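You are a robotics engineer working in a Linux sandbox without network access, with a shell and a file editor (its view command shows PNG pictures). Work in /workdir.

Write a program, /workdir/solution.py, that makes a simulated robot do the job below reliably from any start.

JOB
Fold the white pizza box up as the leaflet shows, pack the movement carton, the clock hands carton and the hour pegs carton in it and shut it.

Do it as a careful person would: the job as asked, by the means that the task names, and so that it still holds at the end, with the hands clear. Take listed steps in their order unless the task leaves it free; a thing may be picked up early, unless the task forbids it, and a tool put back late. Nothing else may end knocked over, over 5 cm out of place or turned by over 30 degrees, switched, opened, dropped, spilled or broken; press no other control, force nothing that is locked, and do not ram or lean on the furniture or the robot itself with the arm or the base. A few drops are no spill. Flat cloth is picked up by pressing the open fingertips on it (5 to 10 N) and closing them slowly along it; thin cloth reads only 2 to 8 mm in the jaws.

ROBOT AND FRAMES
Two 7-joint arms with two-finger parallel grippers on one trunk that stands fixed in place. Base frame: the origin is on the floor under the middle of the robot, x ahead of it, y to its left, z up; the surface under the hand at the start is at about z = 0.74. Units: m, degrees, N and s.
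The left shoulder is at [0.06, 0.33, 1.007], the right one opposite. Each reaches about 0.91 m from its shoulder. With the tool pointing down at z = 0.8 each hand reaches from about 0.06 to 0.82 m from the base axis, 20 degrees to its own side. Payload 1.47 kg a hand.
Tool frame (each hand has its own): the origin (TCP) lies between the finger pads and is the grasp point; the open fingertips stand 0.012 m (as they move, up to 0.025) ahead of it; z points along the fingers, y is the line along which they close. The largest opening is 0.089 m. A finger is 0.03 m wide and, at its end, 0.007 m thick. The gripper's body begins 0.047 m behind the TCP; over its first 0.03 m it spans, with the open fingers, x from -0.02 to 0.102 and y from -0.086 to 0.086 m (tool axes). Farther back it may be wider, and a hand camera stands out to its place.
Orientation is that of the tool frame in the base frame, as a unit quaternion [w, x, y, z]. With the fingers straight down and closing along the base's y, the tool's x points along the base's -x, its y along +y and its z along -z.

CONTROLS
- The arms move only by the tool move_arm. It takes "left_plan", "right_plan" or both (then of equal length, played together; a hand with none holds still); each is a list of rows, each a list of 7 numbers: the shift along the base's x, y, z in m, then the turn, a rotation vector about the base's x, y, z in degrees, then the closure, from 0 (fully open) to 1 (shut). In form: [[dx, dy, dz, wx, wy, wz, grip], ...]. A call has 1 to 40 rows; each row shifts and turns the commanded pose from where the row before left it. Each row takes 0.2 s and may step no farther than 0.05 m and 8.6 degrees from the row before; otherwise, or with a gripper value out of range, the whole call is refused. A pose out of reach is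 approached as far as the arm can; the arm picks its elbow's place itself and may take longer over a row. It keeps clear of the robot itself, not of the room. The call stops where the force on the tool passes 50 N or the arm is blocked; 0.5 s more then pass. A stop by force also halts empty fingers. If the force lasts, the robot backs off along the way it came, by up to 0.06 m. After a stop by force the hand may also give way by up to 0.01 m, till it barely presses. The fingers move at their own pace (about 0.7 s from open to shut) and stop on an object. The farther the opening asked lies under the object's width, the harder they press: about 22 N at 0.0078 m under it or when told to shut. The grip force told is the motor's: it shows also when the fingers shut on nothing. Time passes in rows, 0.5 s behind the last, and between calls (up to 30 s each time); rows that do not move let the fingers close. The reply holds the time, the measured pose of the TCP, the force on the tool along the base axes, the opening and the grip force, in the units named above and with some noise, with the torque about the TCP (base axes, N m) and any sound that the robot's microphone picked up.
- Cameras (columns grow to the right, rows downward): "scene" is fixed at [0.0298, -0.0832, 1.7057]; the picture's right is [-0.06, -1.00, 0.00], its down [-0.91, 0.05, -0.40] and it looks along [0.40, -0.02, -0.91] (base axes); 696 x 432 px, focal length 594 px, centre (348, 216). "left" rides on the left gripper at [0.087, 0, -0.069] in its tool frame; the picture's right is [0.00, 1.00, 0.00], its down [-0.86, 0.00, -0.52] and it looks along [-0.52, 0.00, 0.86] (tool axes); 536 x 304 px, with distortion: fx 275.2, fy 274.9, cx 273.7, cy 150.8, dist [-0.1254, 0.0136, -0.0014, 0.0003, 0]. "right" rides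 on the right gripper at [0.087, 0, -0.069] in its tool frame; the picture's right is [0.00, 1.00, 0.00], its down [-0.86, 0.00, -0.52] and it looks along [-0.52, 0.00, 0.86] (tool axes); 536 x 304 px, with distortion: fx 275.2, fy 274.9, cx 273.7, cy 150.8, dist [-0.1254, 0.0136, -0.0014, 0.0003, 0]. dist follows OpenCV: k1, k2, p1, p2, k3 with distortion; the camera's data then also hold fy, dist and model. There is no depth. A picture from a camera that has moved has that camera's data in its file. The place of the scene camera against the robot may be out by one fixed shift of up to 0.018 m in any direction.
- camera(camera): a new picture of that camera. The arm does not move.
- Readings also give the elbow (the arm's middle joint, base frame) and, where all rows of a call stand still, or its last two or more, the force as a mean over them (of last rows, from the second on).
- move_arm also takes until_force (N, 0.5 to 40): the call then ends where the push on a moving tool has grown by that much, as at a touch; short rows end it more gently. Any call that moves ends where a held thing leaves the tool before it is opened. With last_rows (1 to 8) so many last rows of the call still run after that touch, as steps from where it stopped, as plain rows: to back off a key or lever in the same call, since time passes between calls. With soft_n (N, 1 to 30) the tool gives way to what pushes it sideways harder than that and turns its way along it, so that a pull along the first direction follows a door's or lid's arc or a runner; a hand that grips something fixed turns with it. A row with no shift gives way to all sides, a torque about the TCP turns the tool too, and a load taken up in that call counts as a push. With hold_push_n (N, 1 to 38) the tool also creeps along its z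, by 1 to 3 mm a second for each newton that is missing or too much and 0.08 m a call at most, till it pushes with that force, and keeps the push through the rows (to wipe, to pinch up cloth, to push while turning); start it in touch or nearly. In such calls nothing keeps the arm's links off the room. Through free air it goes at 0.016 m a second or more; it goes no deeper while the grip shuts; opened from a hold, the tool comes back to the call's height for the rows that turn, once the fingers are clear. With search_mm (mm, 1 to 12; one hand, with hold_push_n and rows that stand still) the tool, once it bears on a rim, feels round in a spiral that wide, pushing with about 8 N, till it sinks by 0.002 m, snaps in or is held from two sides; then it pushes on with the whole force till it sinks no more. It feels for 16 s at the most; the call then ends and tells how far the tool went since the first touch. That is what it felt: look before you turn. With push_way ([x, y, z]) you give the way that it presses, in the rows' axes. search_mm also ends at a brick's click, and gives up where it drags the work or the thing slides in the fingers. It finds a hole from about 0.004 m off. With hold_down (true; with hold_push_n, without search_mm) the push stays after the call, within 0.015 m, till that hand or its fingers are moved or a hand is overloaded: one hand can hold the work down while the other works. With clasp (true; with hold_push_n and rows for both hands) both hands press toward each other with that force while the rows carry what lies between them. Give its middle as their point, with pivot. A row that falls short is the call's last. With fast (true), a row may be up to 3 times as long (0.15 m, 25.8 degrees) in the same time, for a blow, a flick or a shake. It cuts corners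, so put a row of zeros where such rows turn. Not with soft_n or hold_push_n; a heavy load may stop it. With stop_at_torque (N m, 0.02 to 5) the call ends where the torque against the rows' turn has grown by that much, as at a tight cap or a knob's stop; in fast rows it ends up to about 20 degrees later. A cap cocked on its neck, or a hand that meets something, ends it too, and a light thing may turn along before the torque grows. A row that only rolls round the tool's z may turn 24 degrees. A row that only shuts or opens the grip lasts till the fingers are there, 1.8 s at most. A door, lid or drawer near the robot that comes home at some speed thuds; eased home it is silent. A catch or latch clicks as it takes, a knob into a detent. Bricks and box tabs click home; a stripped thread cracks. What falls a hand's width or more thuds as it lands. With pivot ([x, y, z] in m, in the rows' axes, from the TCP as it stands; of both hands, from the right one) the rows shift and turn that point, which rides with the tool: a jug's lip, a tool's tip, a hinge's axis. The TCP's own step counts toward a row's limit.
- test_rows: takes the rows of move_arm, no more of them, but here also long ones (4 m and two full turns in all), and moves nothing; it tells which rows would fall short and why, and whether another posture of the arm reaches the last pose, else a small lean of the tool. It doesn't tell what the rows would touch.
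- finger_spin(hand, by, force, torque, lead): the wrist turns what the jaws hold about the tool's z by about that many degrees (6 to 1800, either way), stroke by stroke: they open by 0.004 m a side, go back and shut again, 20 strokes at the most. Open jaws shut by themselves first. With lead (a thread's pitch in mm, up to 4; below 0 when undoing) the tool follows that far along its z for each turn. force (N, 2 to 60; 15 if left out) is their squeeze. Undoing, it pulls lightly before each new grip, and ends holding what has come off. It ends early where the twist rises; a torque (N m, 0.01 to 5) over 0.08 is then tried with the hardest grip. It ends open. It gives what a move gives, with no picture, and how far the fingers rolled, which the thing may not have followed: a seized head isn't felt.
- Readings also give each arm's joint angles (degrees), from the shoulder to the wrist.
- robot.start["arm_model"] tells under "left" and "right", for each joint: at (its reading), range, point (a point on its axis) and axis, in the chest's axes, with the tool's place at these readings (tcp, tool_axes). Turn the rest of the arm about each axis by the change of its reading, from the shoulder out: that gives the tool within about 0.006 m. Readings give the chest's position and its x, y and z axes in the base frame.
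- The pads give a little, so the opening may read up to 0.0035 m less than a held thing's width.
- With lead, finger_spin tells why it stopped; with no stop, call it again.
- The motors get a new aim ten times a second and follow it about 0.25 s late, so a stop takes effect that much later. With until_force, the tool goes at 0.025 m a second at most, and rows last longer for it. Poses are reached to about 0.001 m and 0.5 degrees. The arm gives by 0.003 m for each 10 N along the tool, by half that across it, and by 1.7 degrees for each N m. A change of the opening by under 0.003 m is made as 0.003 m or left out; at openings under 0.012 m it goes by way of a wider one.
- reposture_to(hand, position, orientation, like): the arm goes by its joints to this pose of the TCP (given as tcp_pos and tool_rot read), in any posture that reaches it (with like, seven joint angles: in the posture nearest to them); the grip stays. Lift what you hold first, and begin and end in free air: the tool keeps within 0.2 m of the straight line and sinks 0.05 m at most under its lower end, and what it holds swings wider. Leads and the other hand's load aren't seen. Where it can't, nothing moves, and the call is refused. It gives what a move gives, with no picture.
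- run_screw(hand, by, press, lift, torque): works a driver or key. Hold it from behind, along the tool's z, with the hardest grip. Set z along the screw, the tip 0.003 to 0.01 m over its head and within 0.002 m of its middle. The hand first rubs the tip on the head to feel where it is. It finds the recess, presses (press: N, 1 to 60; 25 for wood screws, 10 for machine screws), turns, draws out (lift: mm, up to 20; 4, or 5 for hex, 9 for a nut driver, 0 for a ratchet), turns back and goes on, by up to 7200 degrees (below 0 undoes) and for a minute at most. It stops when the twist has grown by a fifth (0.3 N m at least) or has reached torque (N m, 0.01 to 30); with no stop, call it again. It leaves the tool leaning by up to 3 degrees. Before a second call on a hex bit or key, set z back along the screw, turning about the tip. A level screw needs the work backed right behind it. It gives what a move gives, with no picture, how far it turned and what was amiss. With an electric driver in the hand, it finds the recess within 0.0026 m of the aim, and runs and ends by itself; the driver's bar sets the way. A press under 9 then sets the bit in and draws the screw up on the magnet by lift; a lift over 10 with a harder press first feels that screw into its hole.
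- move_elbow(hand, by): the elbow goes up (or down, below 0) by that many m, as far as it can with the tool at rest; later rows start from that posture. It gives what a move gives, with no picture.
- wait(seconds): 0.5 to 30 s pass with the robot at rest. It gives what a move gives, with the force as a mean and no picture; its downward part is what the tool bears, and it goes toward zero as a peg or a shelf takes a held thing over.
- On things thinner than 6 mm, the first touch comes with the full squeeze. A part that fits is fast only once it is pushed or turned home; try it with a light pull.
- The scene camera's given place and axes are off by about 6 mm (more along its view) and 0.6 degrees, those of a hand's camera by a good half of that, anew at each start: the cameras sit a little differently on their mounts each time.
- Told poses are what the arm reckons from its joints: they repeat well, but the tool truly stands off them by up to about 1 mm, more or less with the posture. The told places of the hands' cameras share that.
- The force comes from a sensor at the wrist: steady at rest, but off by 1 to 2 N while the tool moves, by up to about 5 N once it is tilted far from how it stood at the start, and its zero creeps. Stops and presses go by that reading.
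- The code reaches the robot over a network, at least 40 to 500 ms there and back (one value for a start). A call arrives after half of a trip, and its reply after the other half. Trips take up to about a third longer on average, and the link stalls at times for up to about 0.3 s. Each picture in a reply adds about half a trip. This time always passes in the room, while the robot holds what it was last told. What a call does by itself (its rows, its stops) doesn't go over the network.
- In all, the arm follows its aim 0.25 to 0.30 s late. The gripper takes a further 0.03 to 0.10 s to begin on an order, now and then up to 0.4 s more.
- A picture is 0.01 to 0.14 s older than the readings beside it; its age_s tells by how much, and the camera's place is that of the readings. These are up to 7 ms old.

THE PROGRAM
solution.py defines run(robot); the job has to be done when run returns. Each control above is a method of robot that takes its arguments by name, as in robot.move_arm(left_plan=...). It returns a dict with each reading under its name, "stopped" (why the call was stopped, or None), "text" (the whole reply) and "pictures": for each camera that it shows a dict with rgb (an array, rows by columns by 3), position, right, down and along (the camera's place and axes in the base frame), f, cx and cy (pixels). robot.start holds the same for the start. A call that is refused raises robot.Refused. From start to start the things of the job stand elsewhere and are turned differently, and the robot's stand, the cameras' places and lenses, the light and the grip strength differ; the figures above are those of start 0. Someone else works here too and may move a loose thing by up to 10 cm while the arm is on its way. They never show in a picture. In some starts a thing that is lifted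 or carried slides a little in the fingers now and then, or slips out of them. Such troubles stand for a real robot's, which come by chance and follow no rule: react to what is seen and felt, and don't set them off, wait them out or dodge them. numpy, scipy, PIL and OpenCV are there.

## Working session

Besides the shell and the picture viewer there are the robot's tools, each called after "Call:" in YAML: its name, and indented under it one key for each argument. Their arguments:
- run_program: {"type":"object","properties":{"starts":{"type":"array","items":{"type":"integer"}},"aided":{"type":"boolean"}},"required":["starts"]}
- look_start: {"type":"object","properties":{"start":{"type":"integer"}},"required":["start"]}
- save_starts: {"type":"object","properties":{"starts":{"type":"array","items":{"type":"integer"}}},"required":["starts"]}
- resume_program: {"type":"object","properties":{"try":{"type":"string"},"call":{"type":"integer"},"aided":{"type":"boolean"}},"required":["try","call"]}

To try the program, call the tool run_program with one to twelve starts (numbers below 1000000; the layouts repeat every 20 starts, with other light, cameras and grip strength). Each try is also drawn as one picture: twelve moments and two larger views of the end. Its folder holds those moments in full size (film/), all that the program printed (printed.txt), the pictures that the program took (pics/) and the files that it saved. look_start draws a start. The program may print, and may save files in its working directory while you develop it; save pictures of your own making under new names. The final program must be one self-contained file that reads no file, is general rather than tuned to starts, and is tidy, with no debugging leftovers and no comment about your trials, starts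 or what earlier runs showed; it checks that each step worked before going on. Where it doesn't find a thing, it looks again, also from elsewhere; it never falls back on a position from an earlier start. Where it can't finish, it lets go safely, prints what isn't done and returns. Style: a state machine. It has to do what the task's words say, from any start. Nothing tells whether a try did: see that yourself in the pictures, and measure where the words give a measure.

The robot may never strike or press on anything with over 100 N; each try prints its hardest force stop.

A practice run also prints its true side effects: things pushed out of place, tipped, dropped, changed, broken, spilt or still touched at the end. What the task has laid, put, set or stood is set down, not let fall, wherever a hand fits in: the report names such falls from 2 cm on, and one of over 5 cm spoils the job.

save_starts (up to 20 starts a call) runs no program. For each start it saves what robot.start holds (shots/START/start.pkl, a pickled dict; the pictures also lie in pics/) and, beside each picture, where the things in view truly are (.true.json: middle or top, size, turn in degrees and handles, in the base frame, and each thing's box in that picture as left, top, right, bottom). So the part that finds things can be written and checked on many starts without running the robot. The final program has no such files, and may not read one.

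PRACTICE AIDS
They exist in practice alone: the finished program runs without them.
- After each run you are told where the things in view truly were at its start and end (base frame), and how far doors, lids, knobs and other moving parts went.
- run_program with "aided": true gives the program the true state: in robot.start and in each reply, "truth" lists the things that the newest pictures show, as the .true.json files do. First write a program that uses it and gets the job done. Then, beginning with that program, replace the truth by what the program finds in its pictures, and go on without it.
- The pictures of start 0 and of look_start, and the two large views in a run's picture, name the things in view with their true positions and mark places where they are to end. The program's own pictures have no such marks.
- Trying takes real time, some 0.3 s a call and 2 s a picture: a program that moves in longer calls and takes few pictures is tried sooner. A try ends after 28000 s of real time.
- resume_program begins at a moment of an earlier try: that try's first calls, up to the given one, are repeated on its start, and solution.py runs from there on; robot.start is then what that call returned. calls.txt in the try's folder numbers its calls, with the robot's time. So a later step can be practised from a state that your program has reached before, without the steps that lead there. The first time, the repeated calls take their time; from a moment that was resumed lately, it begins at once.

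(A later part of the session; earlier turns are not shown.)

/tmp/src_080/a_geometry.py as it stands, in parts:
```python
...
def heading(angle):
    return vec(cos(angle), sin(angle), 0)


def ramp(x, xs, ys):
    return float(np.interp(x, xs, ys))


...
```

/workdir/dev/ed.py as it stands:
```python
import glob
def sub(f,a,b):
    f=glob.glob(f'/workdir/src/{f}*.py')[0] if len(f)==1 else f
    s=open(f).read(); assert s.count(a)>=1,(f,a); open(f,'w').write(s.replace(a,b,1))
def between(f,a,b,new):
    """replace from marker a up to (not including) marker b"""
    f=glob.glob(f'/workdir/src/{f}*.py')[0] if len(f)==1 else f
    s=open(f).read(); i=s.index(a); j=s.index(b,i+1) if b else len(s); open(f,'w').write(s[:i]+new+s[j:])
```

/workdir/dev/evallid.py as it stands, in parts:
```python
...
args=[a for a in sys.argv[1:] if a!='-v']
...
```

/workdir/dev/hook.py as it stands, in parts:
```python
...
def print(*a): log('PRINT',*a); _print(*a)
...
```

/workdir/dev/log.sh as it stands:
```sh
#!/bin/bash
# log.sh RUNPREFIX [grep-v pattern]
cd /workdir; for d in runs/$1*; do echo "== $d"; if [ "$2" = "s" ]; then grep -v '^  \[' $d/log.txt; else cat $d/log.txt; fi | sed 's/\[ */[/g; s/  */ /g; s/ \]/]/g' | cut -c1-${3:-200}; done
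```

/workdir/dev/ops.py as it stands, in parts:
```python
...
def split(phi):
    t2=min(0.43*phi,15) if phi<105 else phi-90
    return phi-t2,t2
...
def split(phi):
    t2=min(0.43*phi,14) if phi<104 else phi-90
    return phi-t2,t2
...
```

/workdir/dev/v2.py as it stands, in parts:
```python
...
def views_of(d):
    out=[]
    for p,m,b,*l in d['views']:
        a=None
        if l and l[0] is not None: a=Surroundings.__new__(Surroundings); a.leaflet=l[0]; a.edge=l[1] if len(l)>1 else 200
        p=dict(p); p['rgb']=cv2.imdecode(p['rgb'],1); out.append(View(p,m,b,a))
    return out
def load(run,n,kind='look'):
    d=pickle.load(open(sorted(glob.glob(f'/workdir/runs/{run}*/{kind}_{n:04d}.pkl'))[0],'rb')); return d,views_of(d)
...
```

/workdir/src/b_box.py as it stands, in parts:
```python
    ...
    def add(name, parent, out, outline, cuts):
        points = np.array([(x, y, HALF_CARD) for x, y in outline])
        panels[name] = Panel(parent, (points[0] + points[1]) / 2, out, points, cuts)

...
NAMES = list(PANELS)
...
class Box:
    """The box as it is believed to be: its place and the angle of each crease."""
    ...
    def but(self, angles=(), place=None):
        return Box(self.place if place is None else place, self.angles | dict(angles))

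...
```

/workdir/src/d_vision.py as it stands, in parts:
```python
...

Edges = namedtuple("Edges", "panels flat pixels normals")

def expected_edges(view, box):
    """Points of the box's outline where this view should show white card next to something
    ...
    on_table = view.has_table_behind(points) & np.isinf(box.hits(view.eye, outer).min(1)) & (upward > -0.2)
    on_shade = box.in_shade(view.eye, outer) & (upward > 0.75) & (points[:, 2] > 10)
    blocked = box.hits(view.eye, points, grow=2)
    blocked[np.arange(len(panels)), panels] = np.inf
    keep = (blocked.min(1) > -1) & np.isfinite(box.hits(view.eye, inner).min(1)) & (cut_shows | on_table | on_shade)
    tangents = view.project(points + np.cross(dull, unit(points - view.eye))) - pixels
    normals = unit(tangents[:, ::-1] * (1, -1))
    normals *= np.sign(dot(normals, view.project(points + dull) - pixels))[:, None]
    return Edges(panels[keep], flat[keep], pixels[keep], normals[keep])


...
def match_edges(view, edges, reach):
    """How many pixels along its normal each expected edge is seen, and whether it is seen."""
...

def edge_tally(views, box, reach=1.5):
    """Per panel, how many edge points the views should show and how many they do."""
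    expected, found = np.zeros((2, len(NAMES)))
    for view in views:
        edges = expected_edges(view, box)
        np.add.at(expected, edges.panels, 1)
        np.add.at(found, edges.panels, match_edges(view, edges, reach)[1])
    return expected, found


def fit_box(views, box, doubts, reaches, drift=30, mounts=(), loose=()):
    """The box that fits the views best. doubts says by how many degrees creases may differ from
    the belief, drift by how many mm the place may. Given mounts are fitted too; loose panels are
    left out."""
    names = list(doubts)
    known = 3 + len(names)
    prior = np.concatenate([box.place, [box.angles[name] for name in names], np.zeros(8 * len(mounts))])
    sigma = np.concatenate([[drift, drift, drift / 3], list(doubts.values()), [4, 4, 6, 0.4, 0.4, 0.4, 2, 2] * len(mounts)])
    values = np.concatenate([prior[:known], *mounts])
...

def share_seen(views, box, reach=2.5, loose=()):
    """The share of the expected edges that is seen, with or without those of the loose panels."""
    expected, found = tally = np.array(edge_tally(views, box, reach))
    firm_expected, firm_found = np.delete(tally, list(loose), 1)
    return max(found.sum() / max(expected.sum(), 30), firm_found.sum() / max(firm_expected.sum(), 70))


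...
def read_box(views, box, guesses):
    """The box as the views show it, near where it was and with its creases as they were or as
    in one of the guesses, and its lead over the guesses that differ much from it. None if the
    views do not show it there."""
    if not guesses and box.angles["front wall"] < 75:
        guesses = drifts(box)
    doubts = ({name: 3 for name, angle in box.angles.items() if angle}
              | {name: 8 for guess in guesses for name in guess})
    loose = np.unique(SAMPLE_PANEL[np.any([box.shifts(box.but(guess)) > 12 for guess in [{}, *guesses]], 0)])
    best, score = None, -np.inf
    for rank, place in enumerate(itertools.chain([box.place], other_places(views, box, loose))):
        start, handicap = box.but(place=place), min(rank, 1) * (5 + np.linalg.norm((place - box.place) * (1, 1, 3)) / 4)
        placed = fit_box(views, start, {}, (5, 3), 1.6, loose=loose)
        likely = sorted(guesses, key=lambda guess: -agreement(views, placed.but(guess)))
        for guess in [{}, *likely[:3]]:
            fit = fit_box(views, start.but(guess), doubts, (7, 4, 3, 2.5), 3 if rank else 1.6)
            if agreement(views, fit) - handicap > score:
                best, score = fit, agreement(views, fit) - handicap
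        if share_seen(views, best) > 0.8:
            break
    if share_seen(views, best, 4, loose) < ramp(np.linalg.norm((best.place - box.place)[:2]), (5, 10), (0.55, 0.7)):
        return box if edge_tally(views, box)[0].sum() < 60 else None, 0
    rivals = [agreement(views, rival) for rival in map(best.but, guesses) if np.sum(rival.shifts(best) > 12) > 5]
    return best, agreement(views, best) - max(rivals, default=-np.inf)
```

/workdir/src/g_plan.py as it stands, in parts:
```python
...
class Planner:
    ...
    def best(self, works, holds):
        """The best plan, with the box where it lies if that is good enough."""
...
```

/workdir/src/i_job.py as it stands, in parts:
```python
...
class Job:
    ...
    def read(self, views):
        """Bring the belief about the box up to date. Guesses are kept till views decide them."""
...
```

```bash
cd /workdir; dev/log.sh 089_start59 s 170 | tail -32; cat dev/v2.py; cat dev/dbg.py | head -40
```

```text
 LOOK 199 seen 0.88 moved [1.1 -0.8 -0.] err -0.4 1.8 0.09 
 LOOK 199 seen 0.88 moved [1.1 -0.8 -0.] err -0.4 1.8 0.09 
 PLAN margin 24 box [420.2 -300.9 24.3] work left cam0 lean0@-180 [65. 63. 23.] hold right cam-150 lean12@120 [-40. -50. 4.] 0.0s
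 LOOK 205 seen 0.72 moved [0.2 0.3 0.] err -0.2 2.1 0.10 
 LOOK 212 FAILED
PRINT turn in the far front ear: the box is not where it was
FAILED turn in the far front ear
STATE 4 turn in the far front ear try 4 call 213 t 486 08:49:40
 LOOK 228 seen 0.91 moved [0.2 -0.5 -0.1] err -0.4 1.5 -0.16 
 LOOK 228 seen 0.91 moved [0.2 -0.5 -0.1] err -0.4 1.5 -0.16 
 PLAN margin 23 box [420.6 -301.1 24.2] work left cam0 lean0@-180 [65. 63. 23.] hold right cam-150 lean12@120 [-40. -50. 4.] 0.0s
 LOOK 234 seen 0.72 moved [0.4 0.5 0.1] err 0.0 2.0 -0.06 
 LOOK 241 FAILED
PRINT turn in the far front ear: the box is not where it was
FAILED turn in the far front ear
STATE 4 turn in the far front ear try 5 call 242 t 554 08:51:00
 LOOK 259 seen 0.96 moved [-0.4 -0.6 -0.1] err -0.7 1.4 0.04 
 LOOK 259 seen 0.96 moved [-0.4 -0.6 -0.1] err -0.7 1.4 0.04 
 PLAN margin 23 box [420.7 -301.2 24.3] work left cam0 lean0@-180 [65. 63. 23.] hold right cam-150 lean12@120 [-40. -50. 4.] 0.0s
 LOOK 265 seen 0.72 moved [0.2 0.3 0.] err -0.6 1.8 0.05 
 LOOK 272 FAILED
PRINT turn in the far front ear: the box is not where it was
FAILED turn in the far front ear
STATE 4 turn in the far front ear try 6 call 273 t 624 08:52:28
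 LOOK 287 seen 0.88 moved [0.9 -0.2 -0.1] err -0.7 2.2 -0.05 
 LOOK 287 seen 0.88 moved [0.9 -0.2 -0.1] err -0.7 2.2 -0.05 
 PLAN margin 22 box [421.7 -301.1 24.2] work left cam0 lean0@-180 [65. 63. 23.] hold right cam-120 lean12@150 [0. -50. 4.] 0.0s
 LOOK 292 seen 0.64 moved [0.1 -0. 0.1] err -0.6 2.2 0.02 
 LOOK 299 FAILED
PRINT turn in the far front ear: the box is not where it was
FAILED turn in the far front ear
PRINT Not done: turn in the far front ear, turn in the near back ear, turn in the far back ear, fold and lock the front wall, raise the near wing, raise the far wing, rai
import sys,glob,pickle,time
for f in sorted(glob.glob('/workdir/src/*.py')): exec(open(f).read())
np.set_printoptions(precision=1,suppress=True,linewidth=200)
def views_of(d):
    out=[]
    for p,m,b,*l in d['views']:
        a=None
        if l and l[0] is not None: a=Surroundings.__new__(Surroundings); a.leaflet=l[0]; a.edge=l[1] if len(l)>1 else 200
        p=dict(p); p['rgb']=cv2.imdecode(p['rgb'],1); out.append(View(p,m,b,a))
    return out
def load(run,n,kind='look'):
    d=pickle.load(open(sorted(glob.glob(f'/workdir/runs/{run}*/{kind}_{n:04d}.pkl'))[0],'rb')); return d,views_of(d)
def draw(view,box,sc=1.5,lines=False):
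    im=cv2.resize((view.rgb*(0.55+0.45*view.clear[...,None]))[...,::-1].clip(0,255).astype(np.uint8),None,fx=sc,fy=sc,interpolation=cv2.INTER_CUBIC)
    if box is None: return im
    e=expected_edges(view,box); o,s=match_edges(view,e,2.5)
    for p,k in zip(e.pixels,s): cv2.circle(im,tuple(np.round(((p+.5)*sc-.5)*4).astype(int)),5,(0,255,0) if k else (0,0,255),-1,cv2.LINE_AA,2)
    return im
def sheet(ims,cols,f='/workdir/v/a.png'):
    H=max(a.shape[0] for a in ims); W=max(a.shape[1] for a in ims); S=np.zeros(((len(ims)+cols-1)//cols*H,cols*W,3),np.uint8)
    for i,a in enumerate(ims): S[i//cols*H:i//cols*H+a.shape[0],i%cols*W:i%cols*W+a.shape[1]]=a
    cv2.imwrite(f,S)
if __name__=='__main__':
    ims=[]
    for a in sys.argv[1:]:
        run,n,*w=a.split(':'); d,vs=load(run,int(n)); w=w[0] if w else 'got'
        for v in vs:
            im=draw(v,Box(*d[w]) if d.get(w) else None); cv2.putText(im,a,(4,14),0,0.5,(0,255,255),1); ims.append(im)
    sheet(ims,2)
import sys; sys.path.insert(0,'/workdir/dev')
import v2
from v2 import *
fb=v2.fit_box; ims=[]
for a in sys.argv[1:]:
    run,n,*ang=a.split(':'); d,vs=load(run,int(n)); b0=Box(*d['box']); tb=Box(*d['true']); print(a,'belief-true',b0.place-tb.place,'true agreement',agreement(vs,tb))
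    if ang: b0=b0.but({'back wall':float(ang[0]),'lid':float(ang[1])})
    def spy(views,box,*a,**k):
        r=fb(views,box,*a,**k); b=r[0] if isinstance(r,tuple) else r; ns=list(d['guesses'][0]) if d['guesses'] else []
        print('  ',box.place-tb.place,'->',b.place-tb.place,[round(b.angles[n]) for n in ns[:3]],f'{agreement(vs,b):.0f} {share_seen(vs,b):.2f}',end=''); print() if 'loose' not in k else 0; return r
    v2.fit_box=spy; b,l=v2.read_box(vs,b0,d['guesses']); ims+=[draw(vs[0],tb),draw(vs[0],b)]
sheet(ims,2)
```

```bash
cd /workdir; dev/log.sh 089_start58 x 200 | awk '/STATE 11/{p=1} p' | head -75
```

```text
STATE 11 pack the first carton try 1 call 433 t 814 08:58:37
 PLAN margin 24 box [478.2 -40.8 -16.5] work left cam90 lean0@-180 [30. 33. 6.] hold - 0.0s
 [436] 822 raise_elbow left elbow off 55 left hand out of reach, approached as far as the arm can=row 1
 LOOK 437 seen 0.82 moved [0.5 1.3 -0.2] err 0.6 -0.6 0.05 wt 76/91 iw 103/88
 [439] 826 raise_elbow left elbow off 56 left hand out of reach, approached as far as the arm can=row 1
 CARTON 440 movem [359. 189. 90.] floor 12 h 22 misfit 0.5 true [358. 190. 23.] -90.0 0
 CARTON 440 clock [445. 189. 90.] floor 11 h 16 misfit 0.4 true [443. 190. 20.] -90.0 0
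 CARTON 440 hour [518. 190. 90.] floor 14 h 18 misfit 0.6 true [518. 190. 21.] -90.0 0
 CARTON 440 movem [359. 189. 90.] floor 12 h 22 misfit 0.5 true [358. 190. 23.] -90.0 0
 [441] 827 take_carton l[-180.8 185.2 60.7] F[-0.5 -0.2 -0.3] w74
 [442] 830 take_carton l[-180.3 185.4 34.3] F[-0.5 -0.4 -0.1] w74 STOP touch
 [443] 832 retreat l[-180.5 185.1 125.] F[-0.5 -0.4 -0.6] w74
 CARTON 444 movem [373. 161. 90.] floor 10 h 22 misfit 0.7 true [371. 163. 23.] -90.0 0
PRINT pack the first carton: the fingers did not get down beside the movement carton
FAILED pack the first carton
STATE 11 pack the first carton try 2 call 444 t 832 08:58:53
 PLAN margin 24 box [478.7 -39.5 -16.7] work left cam90 lean0@-180 [30. 33. 6.] hold - 0.0s
 [446] 835 raise_elbow left elbow off 22 left hand out of reach, approached as far as the arm can=row 1
 LOOK 447 seen 0.77 moved [0.1 0. -0.] err 0.6 -0.6 0.04 wt 76/91 iw 103/88
 [449] 839 raise_elbow left elbow off 53 left hand out of reach, approached as far as the arm can=row 1
 CARTON 450 movem [372. 162. 90.] floor 11 h 22 misfit 0.5 true [371. 163. 23.] -90.0 0
 CARTON 450 clock [444. 189. 90.] floor 12 h 16 misfit 0.8 true [443. 190. 20.] -90.0 0
 CARTON 450 hour [519. 189. 90.] floor 13 h 18 misfit 0.5 true [518. 190. 21.] -90.0 0
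 CARTON 450 movem [372. 162. 90.] floor 11 h 22 misfit 0.5 true [371. 163. 23.] -90.0 0
 [451] 841 take_carton l[-159.5 162.7 60.7] F[-0.6 -0.3 -0.3] w74
 [452] 844 take_carton l[-159.3 162.5 12.1] F[-0.8 -0. 1.3] w74 STOP touch
 CARTON 453 movem [372. 162. 90.] floor 12 h 22 misfit 0.8 true [371. 163. 23.] -90.0 0
 [454] 846 take_carton l[-160.1 162.7 14.8] F[-0.6 -0.3 -0.7] w58
 [455] 849 carry l[30.3 32.1 68.2] F[-0.5 -0.1 -0.6] w58
 CARTON 456 movem [516. -19. 73.] floor 65 h 22 misfit 0.8 true [516. -17. 76.] -107.0 0
 [457] 850 carry l[29.6 35. 69.2] F[-0.4 0.2 -0.7] w58
 [458] 852 carry l[29.8 34.3 21.] F[-0.5 -0.5 -0.8] w58
 [459] 855 carry l[29.6 34. 5.8] F[-0.5 -0.6 -0.2] w58 STOP touch
 [460] 856 pack l[29.6 34.1 8.6] F[-0.6 -0.6 -0.1] w70
 [461] 857 pack l[28.6 34.8 125.] F[-0.5 -0.5 -0.3] w70
 LOOK 462 seen 0.82 moved [0.5 -0.7 -0.] err 0.8 -1.3 0.00 wt 76/91 iw 103/88
 CARTON 462 movem [517. -19. 74.] floor -0 h 22 misfit 0.9 true [516. -15. 14.] -107.0 0
 DONE 462
STATE 12 pack the second carton try 1 call 462 t 857 08:59:25
 PLAN margin 24 box [479.3 -40.2 -16.8] work left cam90 lean0@-180 [-57. -4. 6.] hold - 0.0s
 LOOK 464 seen 0.96 moved [0.4 0.1 0.1] err 1.2 -1.2 0.09 wt 76/91 iw 103/88
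 CARTON 466 clock [444. 189. 90.] floor 11 h 16 misfit 0.4 true [443. 190. 20.] -90.0 0
 CARTON 466 hour [519. 190. 90.] floor 13 h 18 misfit 0.5 true [518. 190. 21.] -90.0 0
 CARTON 466 clock [444. 189. 90.] floor 11 h 16 misfit 0.4 true [443. 190. 20.] -90.0 0
 [467] 863 take_carton l[-100. 209.5 60.1] F[-0.3 -0.1 -0.6] w48
 [468] 867 take_carton l[-100.3 210.1 12.3] F[-0.5 -0.3 -0.1] w48 STOP touch
 CARTON 469 clock [444. 188. 90.] floor 12 h 16 misfit 0.4 true [443. 190. 20.] -90.0 0
 [470] 869 take_carton l[-98.9 208. 15.1] F[-0.6 -0.3 1.1] w32
 [471] 872 carry l[-63.2 21.8 67.9] F[-0.5 -0.5 -0.3] w30 STOP stopped in row 11 (left hand): the held thing left the tool; the commanded pose is now the measured one
PRINT pack the second carton: stopped in row 11 (left hand): the held thing left the tool; the commanded pose is now the measured one
 [472] 873 retreat l[-62.8 21.8 125.6] F[-0.5 -0.5 -0.4] w30
FAILED pack the second carton
STATE 12 pack the second carton try 2 call 472 t 873 08:59:43
 [474] 882 raise_elbow left elbow off 76 left hand out of reach, approached as far as the arm can=row 1
 [479] 892 raise_elbow left elbow off 81 left hand out of reach, approached as far as the arm can=row 1
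 [481] 895 raise_elbow right elbow off 33 right hand out of reach, approached as far as the arm can=row 1
 [485] 898 raise_elbow left elbow off 88 left hand out of reach, approached as far as the arm can=row 1
 LOOK 488 seen 0.85 moved [-0.3 -3.6 0.7] err 0.7 0.2 0.09 wt 76/91 iw 103/88
 CARTON 488 clock [434. 73. 103.] floor 36 h 16 misfit 2.4 true [430. 81. 48.] -99.0 55
 CARTON 488 hour [519. 189. 91.] floor 14 h 18 misfit 0.6 true [518. 190. 21.] -90.0 0
 PLAN margin 24 box [479.4 -43.7 -16.] work left cam0 lean0@-180 [30. -40. 6.] hold - 0.0s
 [491] 914 raise_elbow left elbow off 43 left hand out of reach, approached as far as the arm can=row 1
 LOOK 492 seen 0.58 moved [0.3 -0.2 -0.2] err 1.3 0.1 0.01 wt 76/91 iw 103/88
 [494] 919 raise_elbow left elbow off 50 left hand out of reach, approached as far as the arm can=row 1
 CARTON 495 clock None true [430. 81. 48.] -99.0 55
 CARTON 495 hour [519. 190. 90.] floor 15 h 18 misfit 0.7 true [518. 190. 21.] -90.0 0
 CARTON 495 hour [519. 190. 90.] floor 15 h 18 misfit 0.7 true [518. 190. 21.] -90.0 0
 [496] 921 take_carton l[-27.6 236.6 59.5] F[-0.4 -0.1 -0.7] w58
 [497] 924 take_carton l[-27.6 236.1 12.1] F[-0.2 -0.4 0.2] w58 STOP touch
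 CARTON 498 hour [519. 190. 90.] floor 12 h 18 misfit 0.5 true [518. 190. 21.] -90.0 0
 [499] 926 take_carton l[-26.8 234.9 15.3] F[-0.3 -0.4 -0.3] w42
 [500] 930 carry l[29.8 -40.7 67.7] F[-0.2 -0.6 -0.7] w42
 CARTON 501 hour [495. -90. 165.] floor 64 h 18 misfit 0.8 true [496. -90. 73.] 164.0 1
 [502] 931 carry l[32.2 -39.2 68.9] F[-0.1 -0.5 -0.4] w42
 [503] 934 carry l[31. -40. 20.1] F[-0.2 -0.4 -0.4] w42
```

```bash
cd /workdir/dev; export OMP_NUM_THREADS=1 OPENBLAS_NUM_THREADS=1; python3 v2.py 089_start59:212:true 089_start59:205:true 089_start59:299:true; ls ../runs/089_start58*/ | head -80 | tr '\n' ' '; ls ../runs/089_start58*/film
```

```text
calls.txt carton_0029.pkl carton_0440.pkl carton_0444.pkl carton_0450.pkl carton_0453.pkl carton_0456.pkl carton_0462.pkl carton_0466.pkl carton_0469.pkl carton_0488.pkl carton_0495.pkl carton_0498.pkl carton_0501.pkl carton_0507.pkl carton_0512.pkl carton_0527.pkl carton_0534.pkl carton_0550.pkl carton_0565.pkl carton_0570.pkl carton_0585.pkl carton_0592.pkl carton_0609.pkl film film.png log.txt look_0033.pkl look_0040.pkl look_0052.pkl look_0065.pkl look_0070.pkl look_0077.pkl look_0089.pkl look_0103.pkl look_0109.pkl look_0116.pkl look_0123.pkl look_0129.pkl look_0136.pkl look_0143.pkl look_0149.pkl look_0156.pkl look_0161.pkl look_0168.pkl look_0175.pkl look_0179.pkl look_0186.pkl look_0191.pkl look_0198.pkl look_0205.pkl look_0210.pkl look_0217.pkl look_0230.pkl look_0250.pkl look_0253.pkl look_0258.pkl look_0265.pkl look_0285.pkl look_0310.pkl look_0314.pkl look_0321.pkl look_0327.pkl look_0334.pkl look_0346.pkl look_0358.pkl look_0364.pkl look_0371.pkl look_0375.pkl look_0382.pkl look_0394.pkl look_0407.pkl look_0413.pkl look_0420.pkl look_0432.pkl look_0437.pkl look_0447.pkl look_0462.pkl look_0464.pkl look_0488.pkl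 00_0s.png
01_48s.png
02_88s.png
03_132s.png
04_192s.png
05_276s.png
06_351s.png
07_491s.png
08_680s.png
09_838s.png
10_989s.png
11_1103s.png
```

View /workdir/v/a.png

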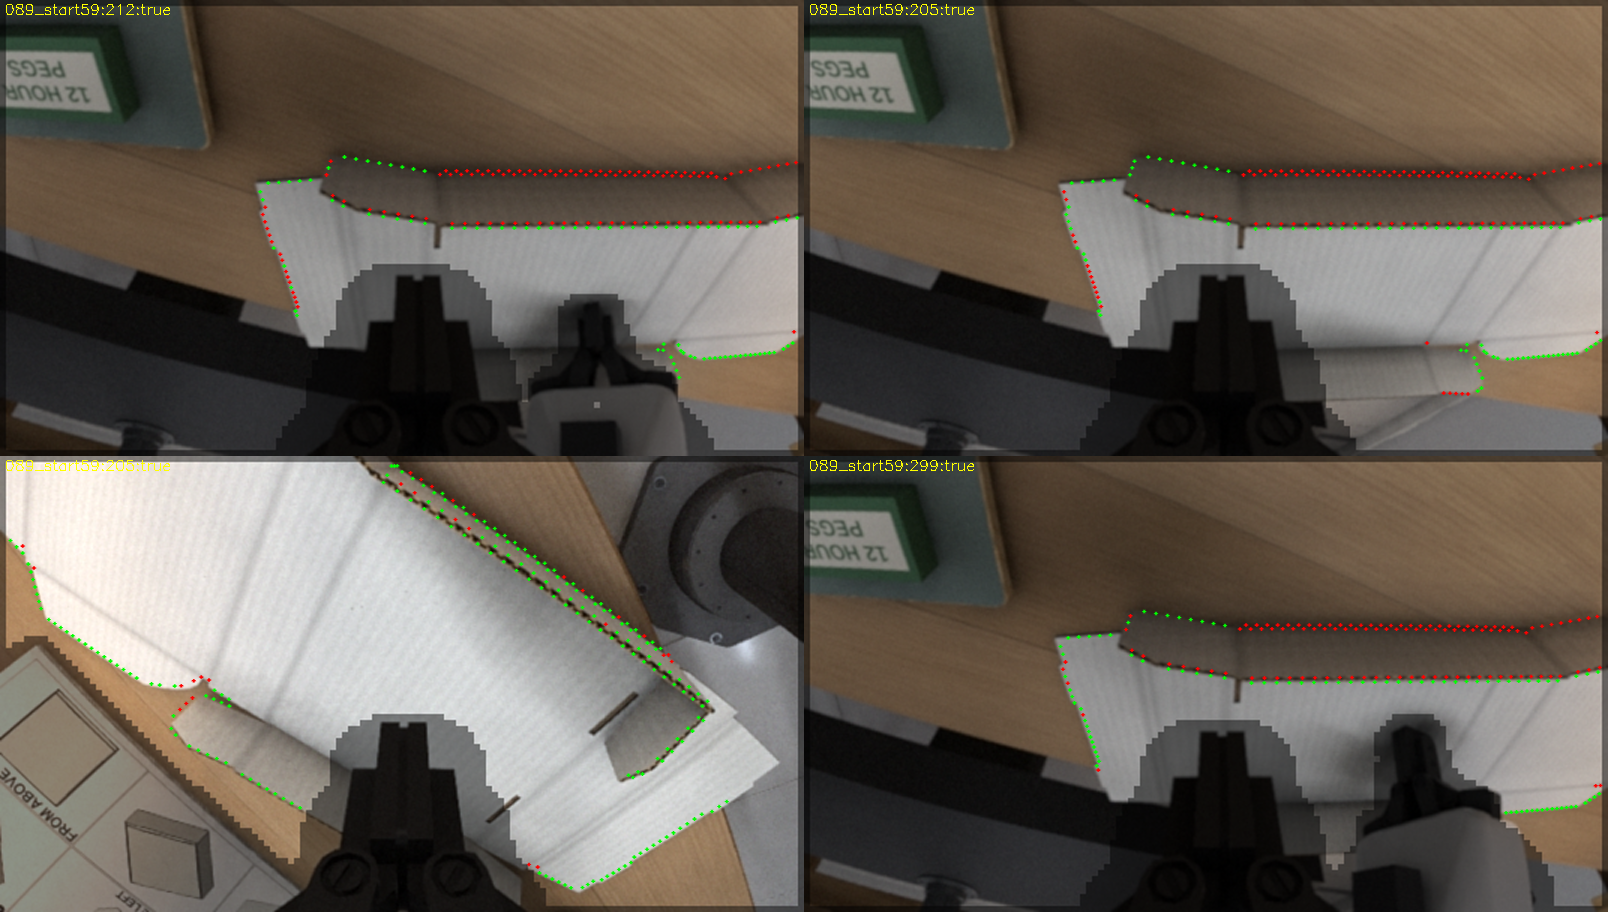

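```bash
cd /workdir; for d in runs/*; do if [ -f $d/log.txt ] && grep -q 'STATE 11' $d/log.txt; then n=$(grep -c 'PRINT.*left the tool' $d/log.txt); echo -n "$(basename $d | sed 's/_start/:/')=$n "; fi; done; echo; grep -A12 'PRINT.*left the tool' runs/*/log.txt | grep -E 'PRINT.*left the tool|CARTON' | sed 's/runs.//; s/.log.txt//; s/  */ /g' | cut -c1-150 | head -40; cat dev/v3.py; cd dev; python3 v3.py 089_start58:488
```

```text
074:7=0 079:20=0 079:22=0 079:24=0 079:29=0 079:34=0 080:40=0 080:41=0 080:42=0 080:43=0 080:44=1 080:45=0 080:46=0 080:48=0 080:49=0 083:20=0 083:22=0 083:25=0 083:26=0 083:29=0 083:31=0 083:34=2 083:47=0 084:1=0 084:10=1 084:22=0 084:29=0 084:3=0 084:34=0 084:4=0 084:8=0 089:52=0 089:53=0 089:56=0 089:57=0 089:58=1 089:62=0 089:69=0 089:74=0 
080_start44:PRINT pack the first carton: stopped in row 7 (left hand): the held thing left the tool; the commanded pose is now the measured one
080_start44- CARTON 54 movem [543. 74. 64.] floor 10 h 22 misfit 0.5 true [542. 74. 23.] 62.0 0
080_start44- CARTON 54 clock [471. 108. 82.] floor 8 h 16 misfit 0.4 true [469. 112. 20.] 83.0 0
080_start44- CARTON 54 hour [394. 120. 82.] floor 13 h 18 misfit 0.5 true [394. 121. 21.] 83.0 0
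080_start44- CARTON 59 movem [541. 72. 62.] floor 10 h 22 misfit 0.7 true [542. 74. 23.] 62.0 0
083_start34:PRINT pack the second carton: stopped in row 7 (left hand): the held thing left the tool; the commanded pose is now the measured one
083_start34- CARTON 429 clock [461. 60. 62.] floor 13 h 16 misfit 0.5 true [461. 62. 20.] -118.0 0
083_start34- CARTON 429 hour [540. 73. 77.] floor 8 h 18 misfit 0.4 true [538. 69. 21.] -104.0 0
083_start34:PRINT pack the third carton: stopped in row 6 (right hand): the held thing left the tool; the commanded pose is now the measured one
083_start34- CARTON 471 hour [536. 41. 69.] floor 9 h 18 misfit 0.4 true [534. 43. 21.] -112.0 0
083_start34- CARTON 477 hour [534. 43. 68.] floor 7 h 18 misfit 0.8 true [534. 43. 21.] -112.0 0
083_start34- CARTON 477 hour [534. 43. 68.] floor 7 h 18 misfit 0.8 true [534. 43. 21.] -112.0 0
084_start10:PRINT pack the third carton: stopped in row 8 (right hand): the held thing left the tool; the commanded pose is now the measured one
084_start10- CARTON 444 hour [455. 45. 78.] floor 6 h 18 misfit 0.5 true [455. 42. 15.] -102.0 9
084_start10- CARTON 451 hour [453. 39. 78.] floor -7 h 18 misfit 1.3 true [455. 42. 15.] -102.0 9
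084_start10- CARTON 451 hour [453. 39. 78.] floor -7 h 18 misfit 1.3 true [455. 42. 15.] -102.0 9
089_start58:PRINT pack the second carton: stopped in row 11 (left hand): the held thing left the tool; the commanded pose is now the measured one
089_start58- CARTON 488 clock [434. 73. 103.] floor 36 h 16 misfit 2.4 true [430. 81. 48.] -99.0 55
089_start58- CARTON 488 hour [519. 189. 91.] floor 14 h 18 misfit 0.6 true [518. 190. 21.] -90.0 0
import sys; sys.path.insert(0,'/workdir/dev')
from v2 import *
ims=[]
for a in sys.argv[1:]:
    run,n=a.split(':'); d,vs=load(run,int(n),'carton')
    c=[c for c in CARTONS if c.name==d['carton']][0]
    for v in vs[:2]:
        im=draw(v,None); cv2.putText(im,a,(4,14),0,0.5,(0,255,255),1)
        for o in carton_outlines(v,c): o=o[0]; cv2.polylines(im,[np.int32(o*1.5)],True,(0,255,0),1)
        ims.append(im)
    print(a,find_carton(vs,Box(*d["box"]),c,*d["floors"]),{k:(t['centre'],t['yaw']) for k,t in d['T'].items() if 'carton' in k or 'board' in k})
sheet(ims,2)
089_start58:488 Sighting(place=array([518.8, 189.3,  90.9]), floor=np.float64(13.728397065247146), size=array([75., 42., 18.]), misfit=np.float64(0.574402770748049)) {'movement carton': ([0.516, -0.02, 0.754], -106.0), 'clock hands carton': ([0.43, 0.081, 0.788], -99.0), 'hour pegs carton': ([0.518, 0.19, 0.761], -90.0), 'order goods board': ([0.438, 0.19, 0.746], -90.0)}
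```

View /workdir/v/a.png

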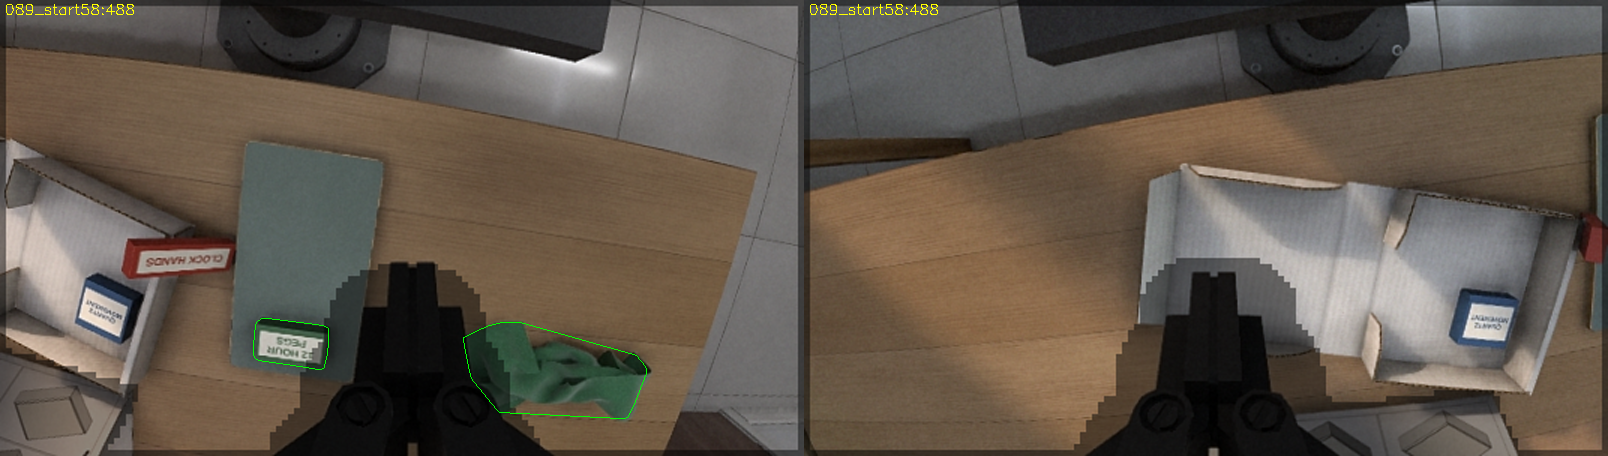

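```bash
cd /workdir/dev; cp -r ../src /tmp/src_089; cat evallid.py; cat evalcarton.py; cat /tmp/gap.py; cat evalsurvey.py
```

```text
import sys; sys.path.insert(0,'/workdir/dev')
import v2
from v2 import *
src=open('/workdir/src/d_vision.py').read()
args=[a for a in sys.argv[1:] if a!='-v']
for a,b in zip(args[3::2],args[4::2]):
    assert a in src,a; src=src.replace(a,b)
exec(src,v2.__dict__)
fs=[f for p in args[0].split(',') for f in sorted(glob.glob(f'/workdir/runs/{p}*/look_*.pkl'))]; rows=[]; k=0; t0=time.time(); fails=0
for f in fs:
    d=pickle.load(open(f,'rb'))
    if not d['true']: continue
    b0=Box(*d['box']); tb=Box(*d['true']); lid=tb.angles['back wall']>10
    if (args[1]=='lid')!=lid: continue
    if np.hypot(*(b0.place-tb.place)[:2])>150: continue
    k+=1
    if lid and len(d['views'])==1 and d['guesses'] and tb.angles['back wall']>85: b0=b0.but({'back wall':90,'lid':35} if tb.angles['lid']<50 else {'back wall':90,'lid':66} if tb.angles['lid']<75 else {'back wall':87,'lid':83,'flap':89})
    if k%int(args[2]): continue
    vs=v2.views_of(d); b,lead=v2.read_box(vs,b0,d['guesses']); tag=f[14:-4].replace('start','').replace('look_','')+f' n{len(vs)} d{np.hypot(*(b0.place-tb.place)[:2]):.0f}'
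    if b is None: fails+=1; print(tag,'FAILED',f'true share {v2.share_seen(vs,tb,4):.2f} of {v2.edge_tally(vs,tb)[0].sum():.0f}'); continue
    e=b.place-tb.place; names=list(d['guesses'][0]) if d['guesses'] else []
    if lid: ae=abs(b.angles['back wall']+b.angles['lid']-tb.angles['back wall']-tb.angles['lid'])
    else: ae=max([abs(b.angles[n]-tb.angles[n]) for n in names[:1]]+[0])*(lead>=4)
    rows.append((np.hypot(*e[:2]),abs(wrap(e[2])),ae,v2.share_seen(vs,b),v2.edge_tally(vs,b,2.5)[1].sum(),lead<4))
    if rows[-1][0]>5 or ae>9 or '-v' in sys.argv: print(tag,e,f'seen {rows[-1][3]:.2f} lead {lead:.0f}',*(f'{n} {b.angles[n]:.0f}/{tb.angles[n]:.0f}' for n in names[:3]))
R=np.array(rows); np.set_printoptions(precision=2)
print(len(R),'fails',fails,'undecided',R[:,5].sum(),'err',np.percentile(R[:,0],[50,90,99]),'yaw',np.percentile(R[:,1],[50,90,99]),'angle',np.percentile(R[:,2],[50,90,99]),'share',np.percentile(R[:,3],[1,10,50]),f'{(time.time()-t0)/len(R):.1f}s')
import sys; sys.path.insert(0,'/workdir/dev')
from v2 import *
np.set_printoptions(precision=1)
rows=[]
for pat in sys.argv[1:]:
  for f in sorted(glob.glob(f'/workdir/runs/{pat}*/carton_*.pkl')):
    d=pickle.load(open(f,'rb')); vs=views_of(d); box=Box(*d['box']); c=[c for c in CARTONS if c.name==d['carton']][0]
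    s=find_carton(vs,box,c,*d['floors']); t=d['T'].get(c.name); tag=f[14:-4].replace('_start','_').replace('carton_','')+f" {c.name[:4]} {len(vs)} {[round(x) for x in d['floors']]}"
    if s is None:
        if t: print(tag,'None',np.array(t['centre'])*1000-TABLE)
        continue
    if not t: continue
    e=s.place[:2]-np.array(t['centre'][:2])*1000; a=wrap(s.place[2]-t['yaw'],90); rows.append((np.hypot(*e),abs(a),s.misfit))
    if np.hypot(*e)>5 or abs(a)>4 or s.misfit>2.2: print(tag,e,round(a),f'm {s.misfit:.1f}','' if s.size[2]==c.size[2] else 'SIDE')
print(len(rows),np.percentile(rows,[50,90,99],axis=0))
import sys,json; sys.path.insert(0,'/workdir/dev')
from v2 import *
from collections import defaultdict
surv=defaultdict(list)
for f in sorted(glob.glob('/workdir/runs/0[6-9]*/survey_*.pkl')): surv[int(f.split('start')[1].split('/')[0])%20].append(f)
for L in range(20):
    T={}
    for s in (L,L+20,L+100,L+120):
        for f in glob.glob(f'/workdir/shots/{s}/pics/*.true.json'):
            j=json.load(open(f))
            for t in (j if isinstance(j,list) else j.get('things',j.get('truth'))): T.setdefault(t['name'],t)
    b,o=T['white pizza box'],T['order goods board']
    box=Box((*np.array(b['centre'][:2])*1000,b['yaw']+180)); p=to_local((*np.array(o['centre'][:2])*1000,o['yaw']),box.points())
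    d=abs(p[:,:2])-np.array(o['size'][:2])*500; gap=(np.linalg.norm(d.clip(0),axis=1)+np.minimum(d.max(1),0)).min()
    out=[]
    for f in surv[L][-3:]:
        dd=pickle.load(open(f,'rb')); vs=views_of(dd); bb=fit_box(vs,Box(*dd['box']),{},(7,4,2.5)); a=Surroundings(vs[:6],bb); l,lo=a.room(bb.points()); out.append(f'{lo.min():.0f}/{l.min():.0f}')
    print(L,o['size'],f'true gap {gap:.0f}',out)
import sys,json; sys.path.insert(0,'/workdir/dev')
import v2
from v2 import *
def high_of(run):
    d=glob.glob(f'/workdir/runs/{run}*')[0]; fs=sorted(glob.glob(d+'/survey_*.pkl'))
    if fs:
        s=pickle.load(open(fs[0],'rb')); s['views']=s['views'][:6]; return views_of(s)
    s=pickle.load(open(sorted(glob.glob('/workdir/runs/080_start46/survey_*.pkl'))[0],'rb')); out=[]
    ps=[f for f in sorted(glob.glob(d+'/pics/*.png')) if '000_' not in f][:6]
    for f,(p,m,b,*_) in zip(ps,s['views']):
        j=json.load(open(f[:-3]+'json')); j['rgb']=cv2.imread(f)[...,::-1]; out.append(View(j,np.zeros(8),b))
    return out
if __name__=='__main__':
  ims=[]
  for run in sys.argv[1:]:
    vs=high_of(run); cov=table_map(vs); box=find_box(vs); im=np.dstack([(cov+1)*100]*3).astype(np.uint8)
    sc=[]; bp=v2.best_place
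    def spy(*a,**k):
        r=bp(*a,**k); sc.append(r[0]); return r
    v2.best_place=spy; find_box(vs)
    try:
        a=Surroundings(vs,box); im[(a.free<0)&(im[...,0]>150)]=(80,80,255); im[(a.free<0)&(im[...,0]<150)&(im[...,2]<150)]=(0,0,150)
        cv2.polylines(im,[cells(to_world(a.leaflet,rectangle(0,195,210))).astype(np.int32)],1,(0,255,0))
    except Exception as e: print(e)
    v2.best_place=bp
    print(run,np.round(sc,2).tolist(),[int(v.wood[0]) for v in vs],[round(float(v.wood[2]/v.wood[0]),2) for v in vs])
    im=np.ascontiguousarray(im[::-1,::-1]); cv2.putText(im,run,(4,14),0,0.5,(0,255,255),1); ims.append(im)
  sheet(ims,4)
```

```bash
cd /workdir/dev; export OMP_NUM_THREADS=1 OPENBLAS_NUM_THREADS=1
cat > evalmoved.py <<'E'
# false acceptance when the box has been moved: evalmoved.py RUNS STRIDE [old new ...]
import sys; sys.path.insert(0,'/workdir/dev')
import v2
from v2 import *
src=open('/workdir/src/d_vision.py').read(); args=sys.argv[1:]
for a,b in zip(args[2::2],args[3::2]):
    assert a in src,a; src=src.replace(a,b)
exec(src,v2.__dict__)
rng=np.random.default_rng(1); n=dict(right=0,none=0,wrong=0,blind=0)
for f in [f for p in args[0].split(',') for f in sorted(glob.glob(f'/workdir/runs/{p}*/look_*.pkl'))][::int(args[1])]:
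    d=pickle.load(open(f,'rb'))
    if not d['true'] or not d['got'] or d['guesses']: continue
    tb=Box(*d['got']); off=heading(rng.uniform(0,360))*rng.uniform(25,100)+Z*rng.uniform(-12,12)*(rng.random()<.5); b0=tb.but(place=tb.place+off)
    vs=v2.views_of(d); b,_=v2.read_box(vs,b0,[])
    k='none' if b is None else 'blind' if b is b0 else 'right' if np.hypot(*(b.place-tb.place)[:2])<7 else 'wrong'; n[k]+=1
    if k in('wrong','blind'): print(f[14:-4],k,len(vs),off,b.place-tb.place,f'{v2.share_seen(vs,b,4):.2f}',v2.edge_tally(vs,b)[0].sum())
print(n)
E
(python3 evalmoved.py 084,089 3 > /tmp/m0.txt &) 
python3 - <<'E'
from ed import *
import shutil,os
s=open('/workdir/src/d_vision.py').read()
s=s.replace('"panels flat pixels normals")','"panels flat pixels normals steep")')
s=s.replace('return Edges(panels[keep], flat[keep], pixels[keep], normals[keep])','return Edges(panels[keep], flat[keep], pixels[keep], normals[keep], abs(upward[keep]) < 0.5)')
a=s.index('def edge_tally'); b=s.index('def fit_box')
s=s[:a]+'''def edge_tally(views, box, reach=1.5, steep_weight=1):
    """Per panel, how many edge points the views should show and how many they do. A steep face may
    be too dark for its edges to show; those of them that are missing count by the given weight."""
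    expected, found = np.zeros((2, len(NAMES)))
    for view in views:
        edges = expected_edges(view, box)
        seen = match_edges(view, edges, reach)[1]
        np.add.at(expected, edges.panels, np.where(edges.steep & ~seen, steep_weight, 1))
        np.add.at(found, edges.panels, seen)
    return expected, found


'''+s[b:]
s=s.replace('def share_seen(views, box, reach=2.5, loose=()):','def share_seen(views, box, reach=2.5, loose=(), steep_weight=1):').replace('np.array(edge_tally(views, box, reach))','np.array(edge_tally(views, box, reach, steep_weight))')
s=s.replace('''    if share_seen(views, best, 4, loose) < ramp(np.linalg.norm((best.place - box.place)[:2]), (5, 10), (0.55, 0.7)):
''','''    moved = np.linalg.norm((best.place - box.place)[:2])
    if share_seen(views, best, 4, loose, ramp(moved, (5, 10), (0.4, 1))) < ramp(moved, (5, 10), (0.55, 0.7)):
''')
open('/tmp/d_new.py','w').write(s)
E
sleep 5; cp /tmp/d_new.py ../src/d_vision.py; python3 evalmoved.py 084,089 3 > /tmp/m1.txt; sleep 10; cat /tmp/m0.txt; echo; cat /tmp/m1.txt; python3 evallid.py 089_start59 rest 1
```

```text
084_start10/look_0372 blind 1 [57.  44.8  0. ] [57.  44.8  0. ] 0.00 43.0
084_start22/look_0124 wrong 1 [-10.2  47.5   0. ] [-10.4  47.4  -0.1] 0.64 128.0
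084_start29/look_0074 wrong 2 [ -0.7 -58.2   0. ] [ -6.4 -11.3  -0.3] 0.77 210.0
084_start29/look_0324 blind 1 [-80.4 -20.7   0. ] [-80.4 -20.7   0. ] 0.00 47.0
084_start29/look_0404 blind 1 [52.4 80.9  0. ] [52.4 80.9  0. ] 0.00 37.0
084_start3/look_0203 wrong 1 [  1.1 -50.3  -8.8] [  3.4 -22.6  -0.1] 0.74 121.0
084_start34/look_0516 blind 1 [-67.2  26.9   0. ] [-67.2  26.9   0. ] 0.21 38.0
084_start4/look_0506 wrong 1 [-24.2 -52.7   0. ] [-7.  -5.2  1.3] 0.77 153.0
089_start52/look_0039 blind 1 [-59.6 -60.9   0. ] [-59.6 -60.9   0. ] 0.12 51.0
089_start55/look_0147 wrong 1 [-38.5   0.7   7.7] [2.1 8.2 0.3] 0.89 169.0
089_start57/look_0515 blind 1 [30.1 -8.5  0. ] [30.1 -8.5  0. ] 0.00 43.0
089_start58/look_0186 wrong 1 [-19.4 -79.3 -10.1] [-23.2 -75.4  -1.3] 0.58 103.0
089_start69/look_0367 blind 1 [-18.5  57.2   0. ] [-18.5  57.2   0. ] 0.02 51.0
089_start69/look_0390 blind 1 [16.4 67.7  0. ] [16.4 67.7  0. ] 0.02 50.0
{'right': 89, 'none': 137, 'wrong': 6, 'blind': 8}

084_start10/look_0372 blind 1 [57.  44.8  0. ] [57.  44.8  0. ] 0.00 43.0
084_start22/look_0124 wrong 1 [-10.2  47.5   0. ] [-10.4  47.4  -0.1] 0.64 128.0
084_start29/look_0074 wrong 2 [ -0.7 -58.2   0. ] [ -6.4 -11.3  -0.3] 0.77 210.0
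084_start29/look_0324 blind 1 [-80.4 -20.7   0. ] [-80.4 -20.7   0. ] 0.00 47.0
084_start29/look_0404 blind 1 [52.4 80.9  0. ] [52.4 80.9  0. ] 0.00 37.0
084_start3/look_0203 wrong 1 [  1.1 -50.3  -8.8] [  3.4 -22.6  -0.1] 0.74 121.0
084_start34/look_0516 blind 1 [-67.2  26.9   0. ] [-67.2  26.9   0. ] 0.21 38.0
084_start4/look_0506 wrong 1 [-24.2 -52.7   0. ] [-7.  -5.2  1.3] 0.77 153.0
089_start52/look_0039 blind 1 [-59.6 -60.9   0. ] [-59.6 -60.9   0. ] 0.12 51.0
089_start55/look_0147 wrong 1 [-38.5   0.7   7.7] [2.1 8.2 0.3] 0.89 169.0
089_start57/look_0515 blind 1 [30.1 -8.5  0. ] [30.1 -8.5  0. ] 0.00 43.0
089_start58/look_0186 wrong 1 [-19.4 -79.3 -10.1] [-23.2 -75.4  -1.3] 0.58 103.0
089_start69/look_0367 blind 1 [-18.5  57.2   0. ] [-18.5  57.2   0. ] 0.02 51.0
089_start69/look_0390 blind 1 [16.4 67.7  0. ] [16.4 67.7  0. ] 0.02 50.0
{'right': 89, 'none': 137, 'wrong': 6, 'blind': 8}
33 fails 0 undecided 7.0 err [1.97 3.24 4.18] yaw [0.09 0.19 0.38] angle [0.   0.59 1.65] share [0.48 0.51 0.88] 2.2s
```

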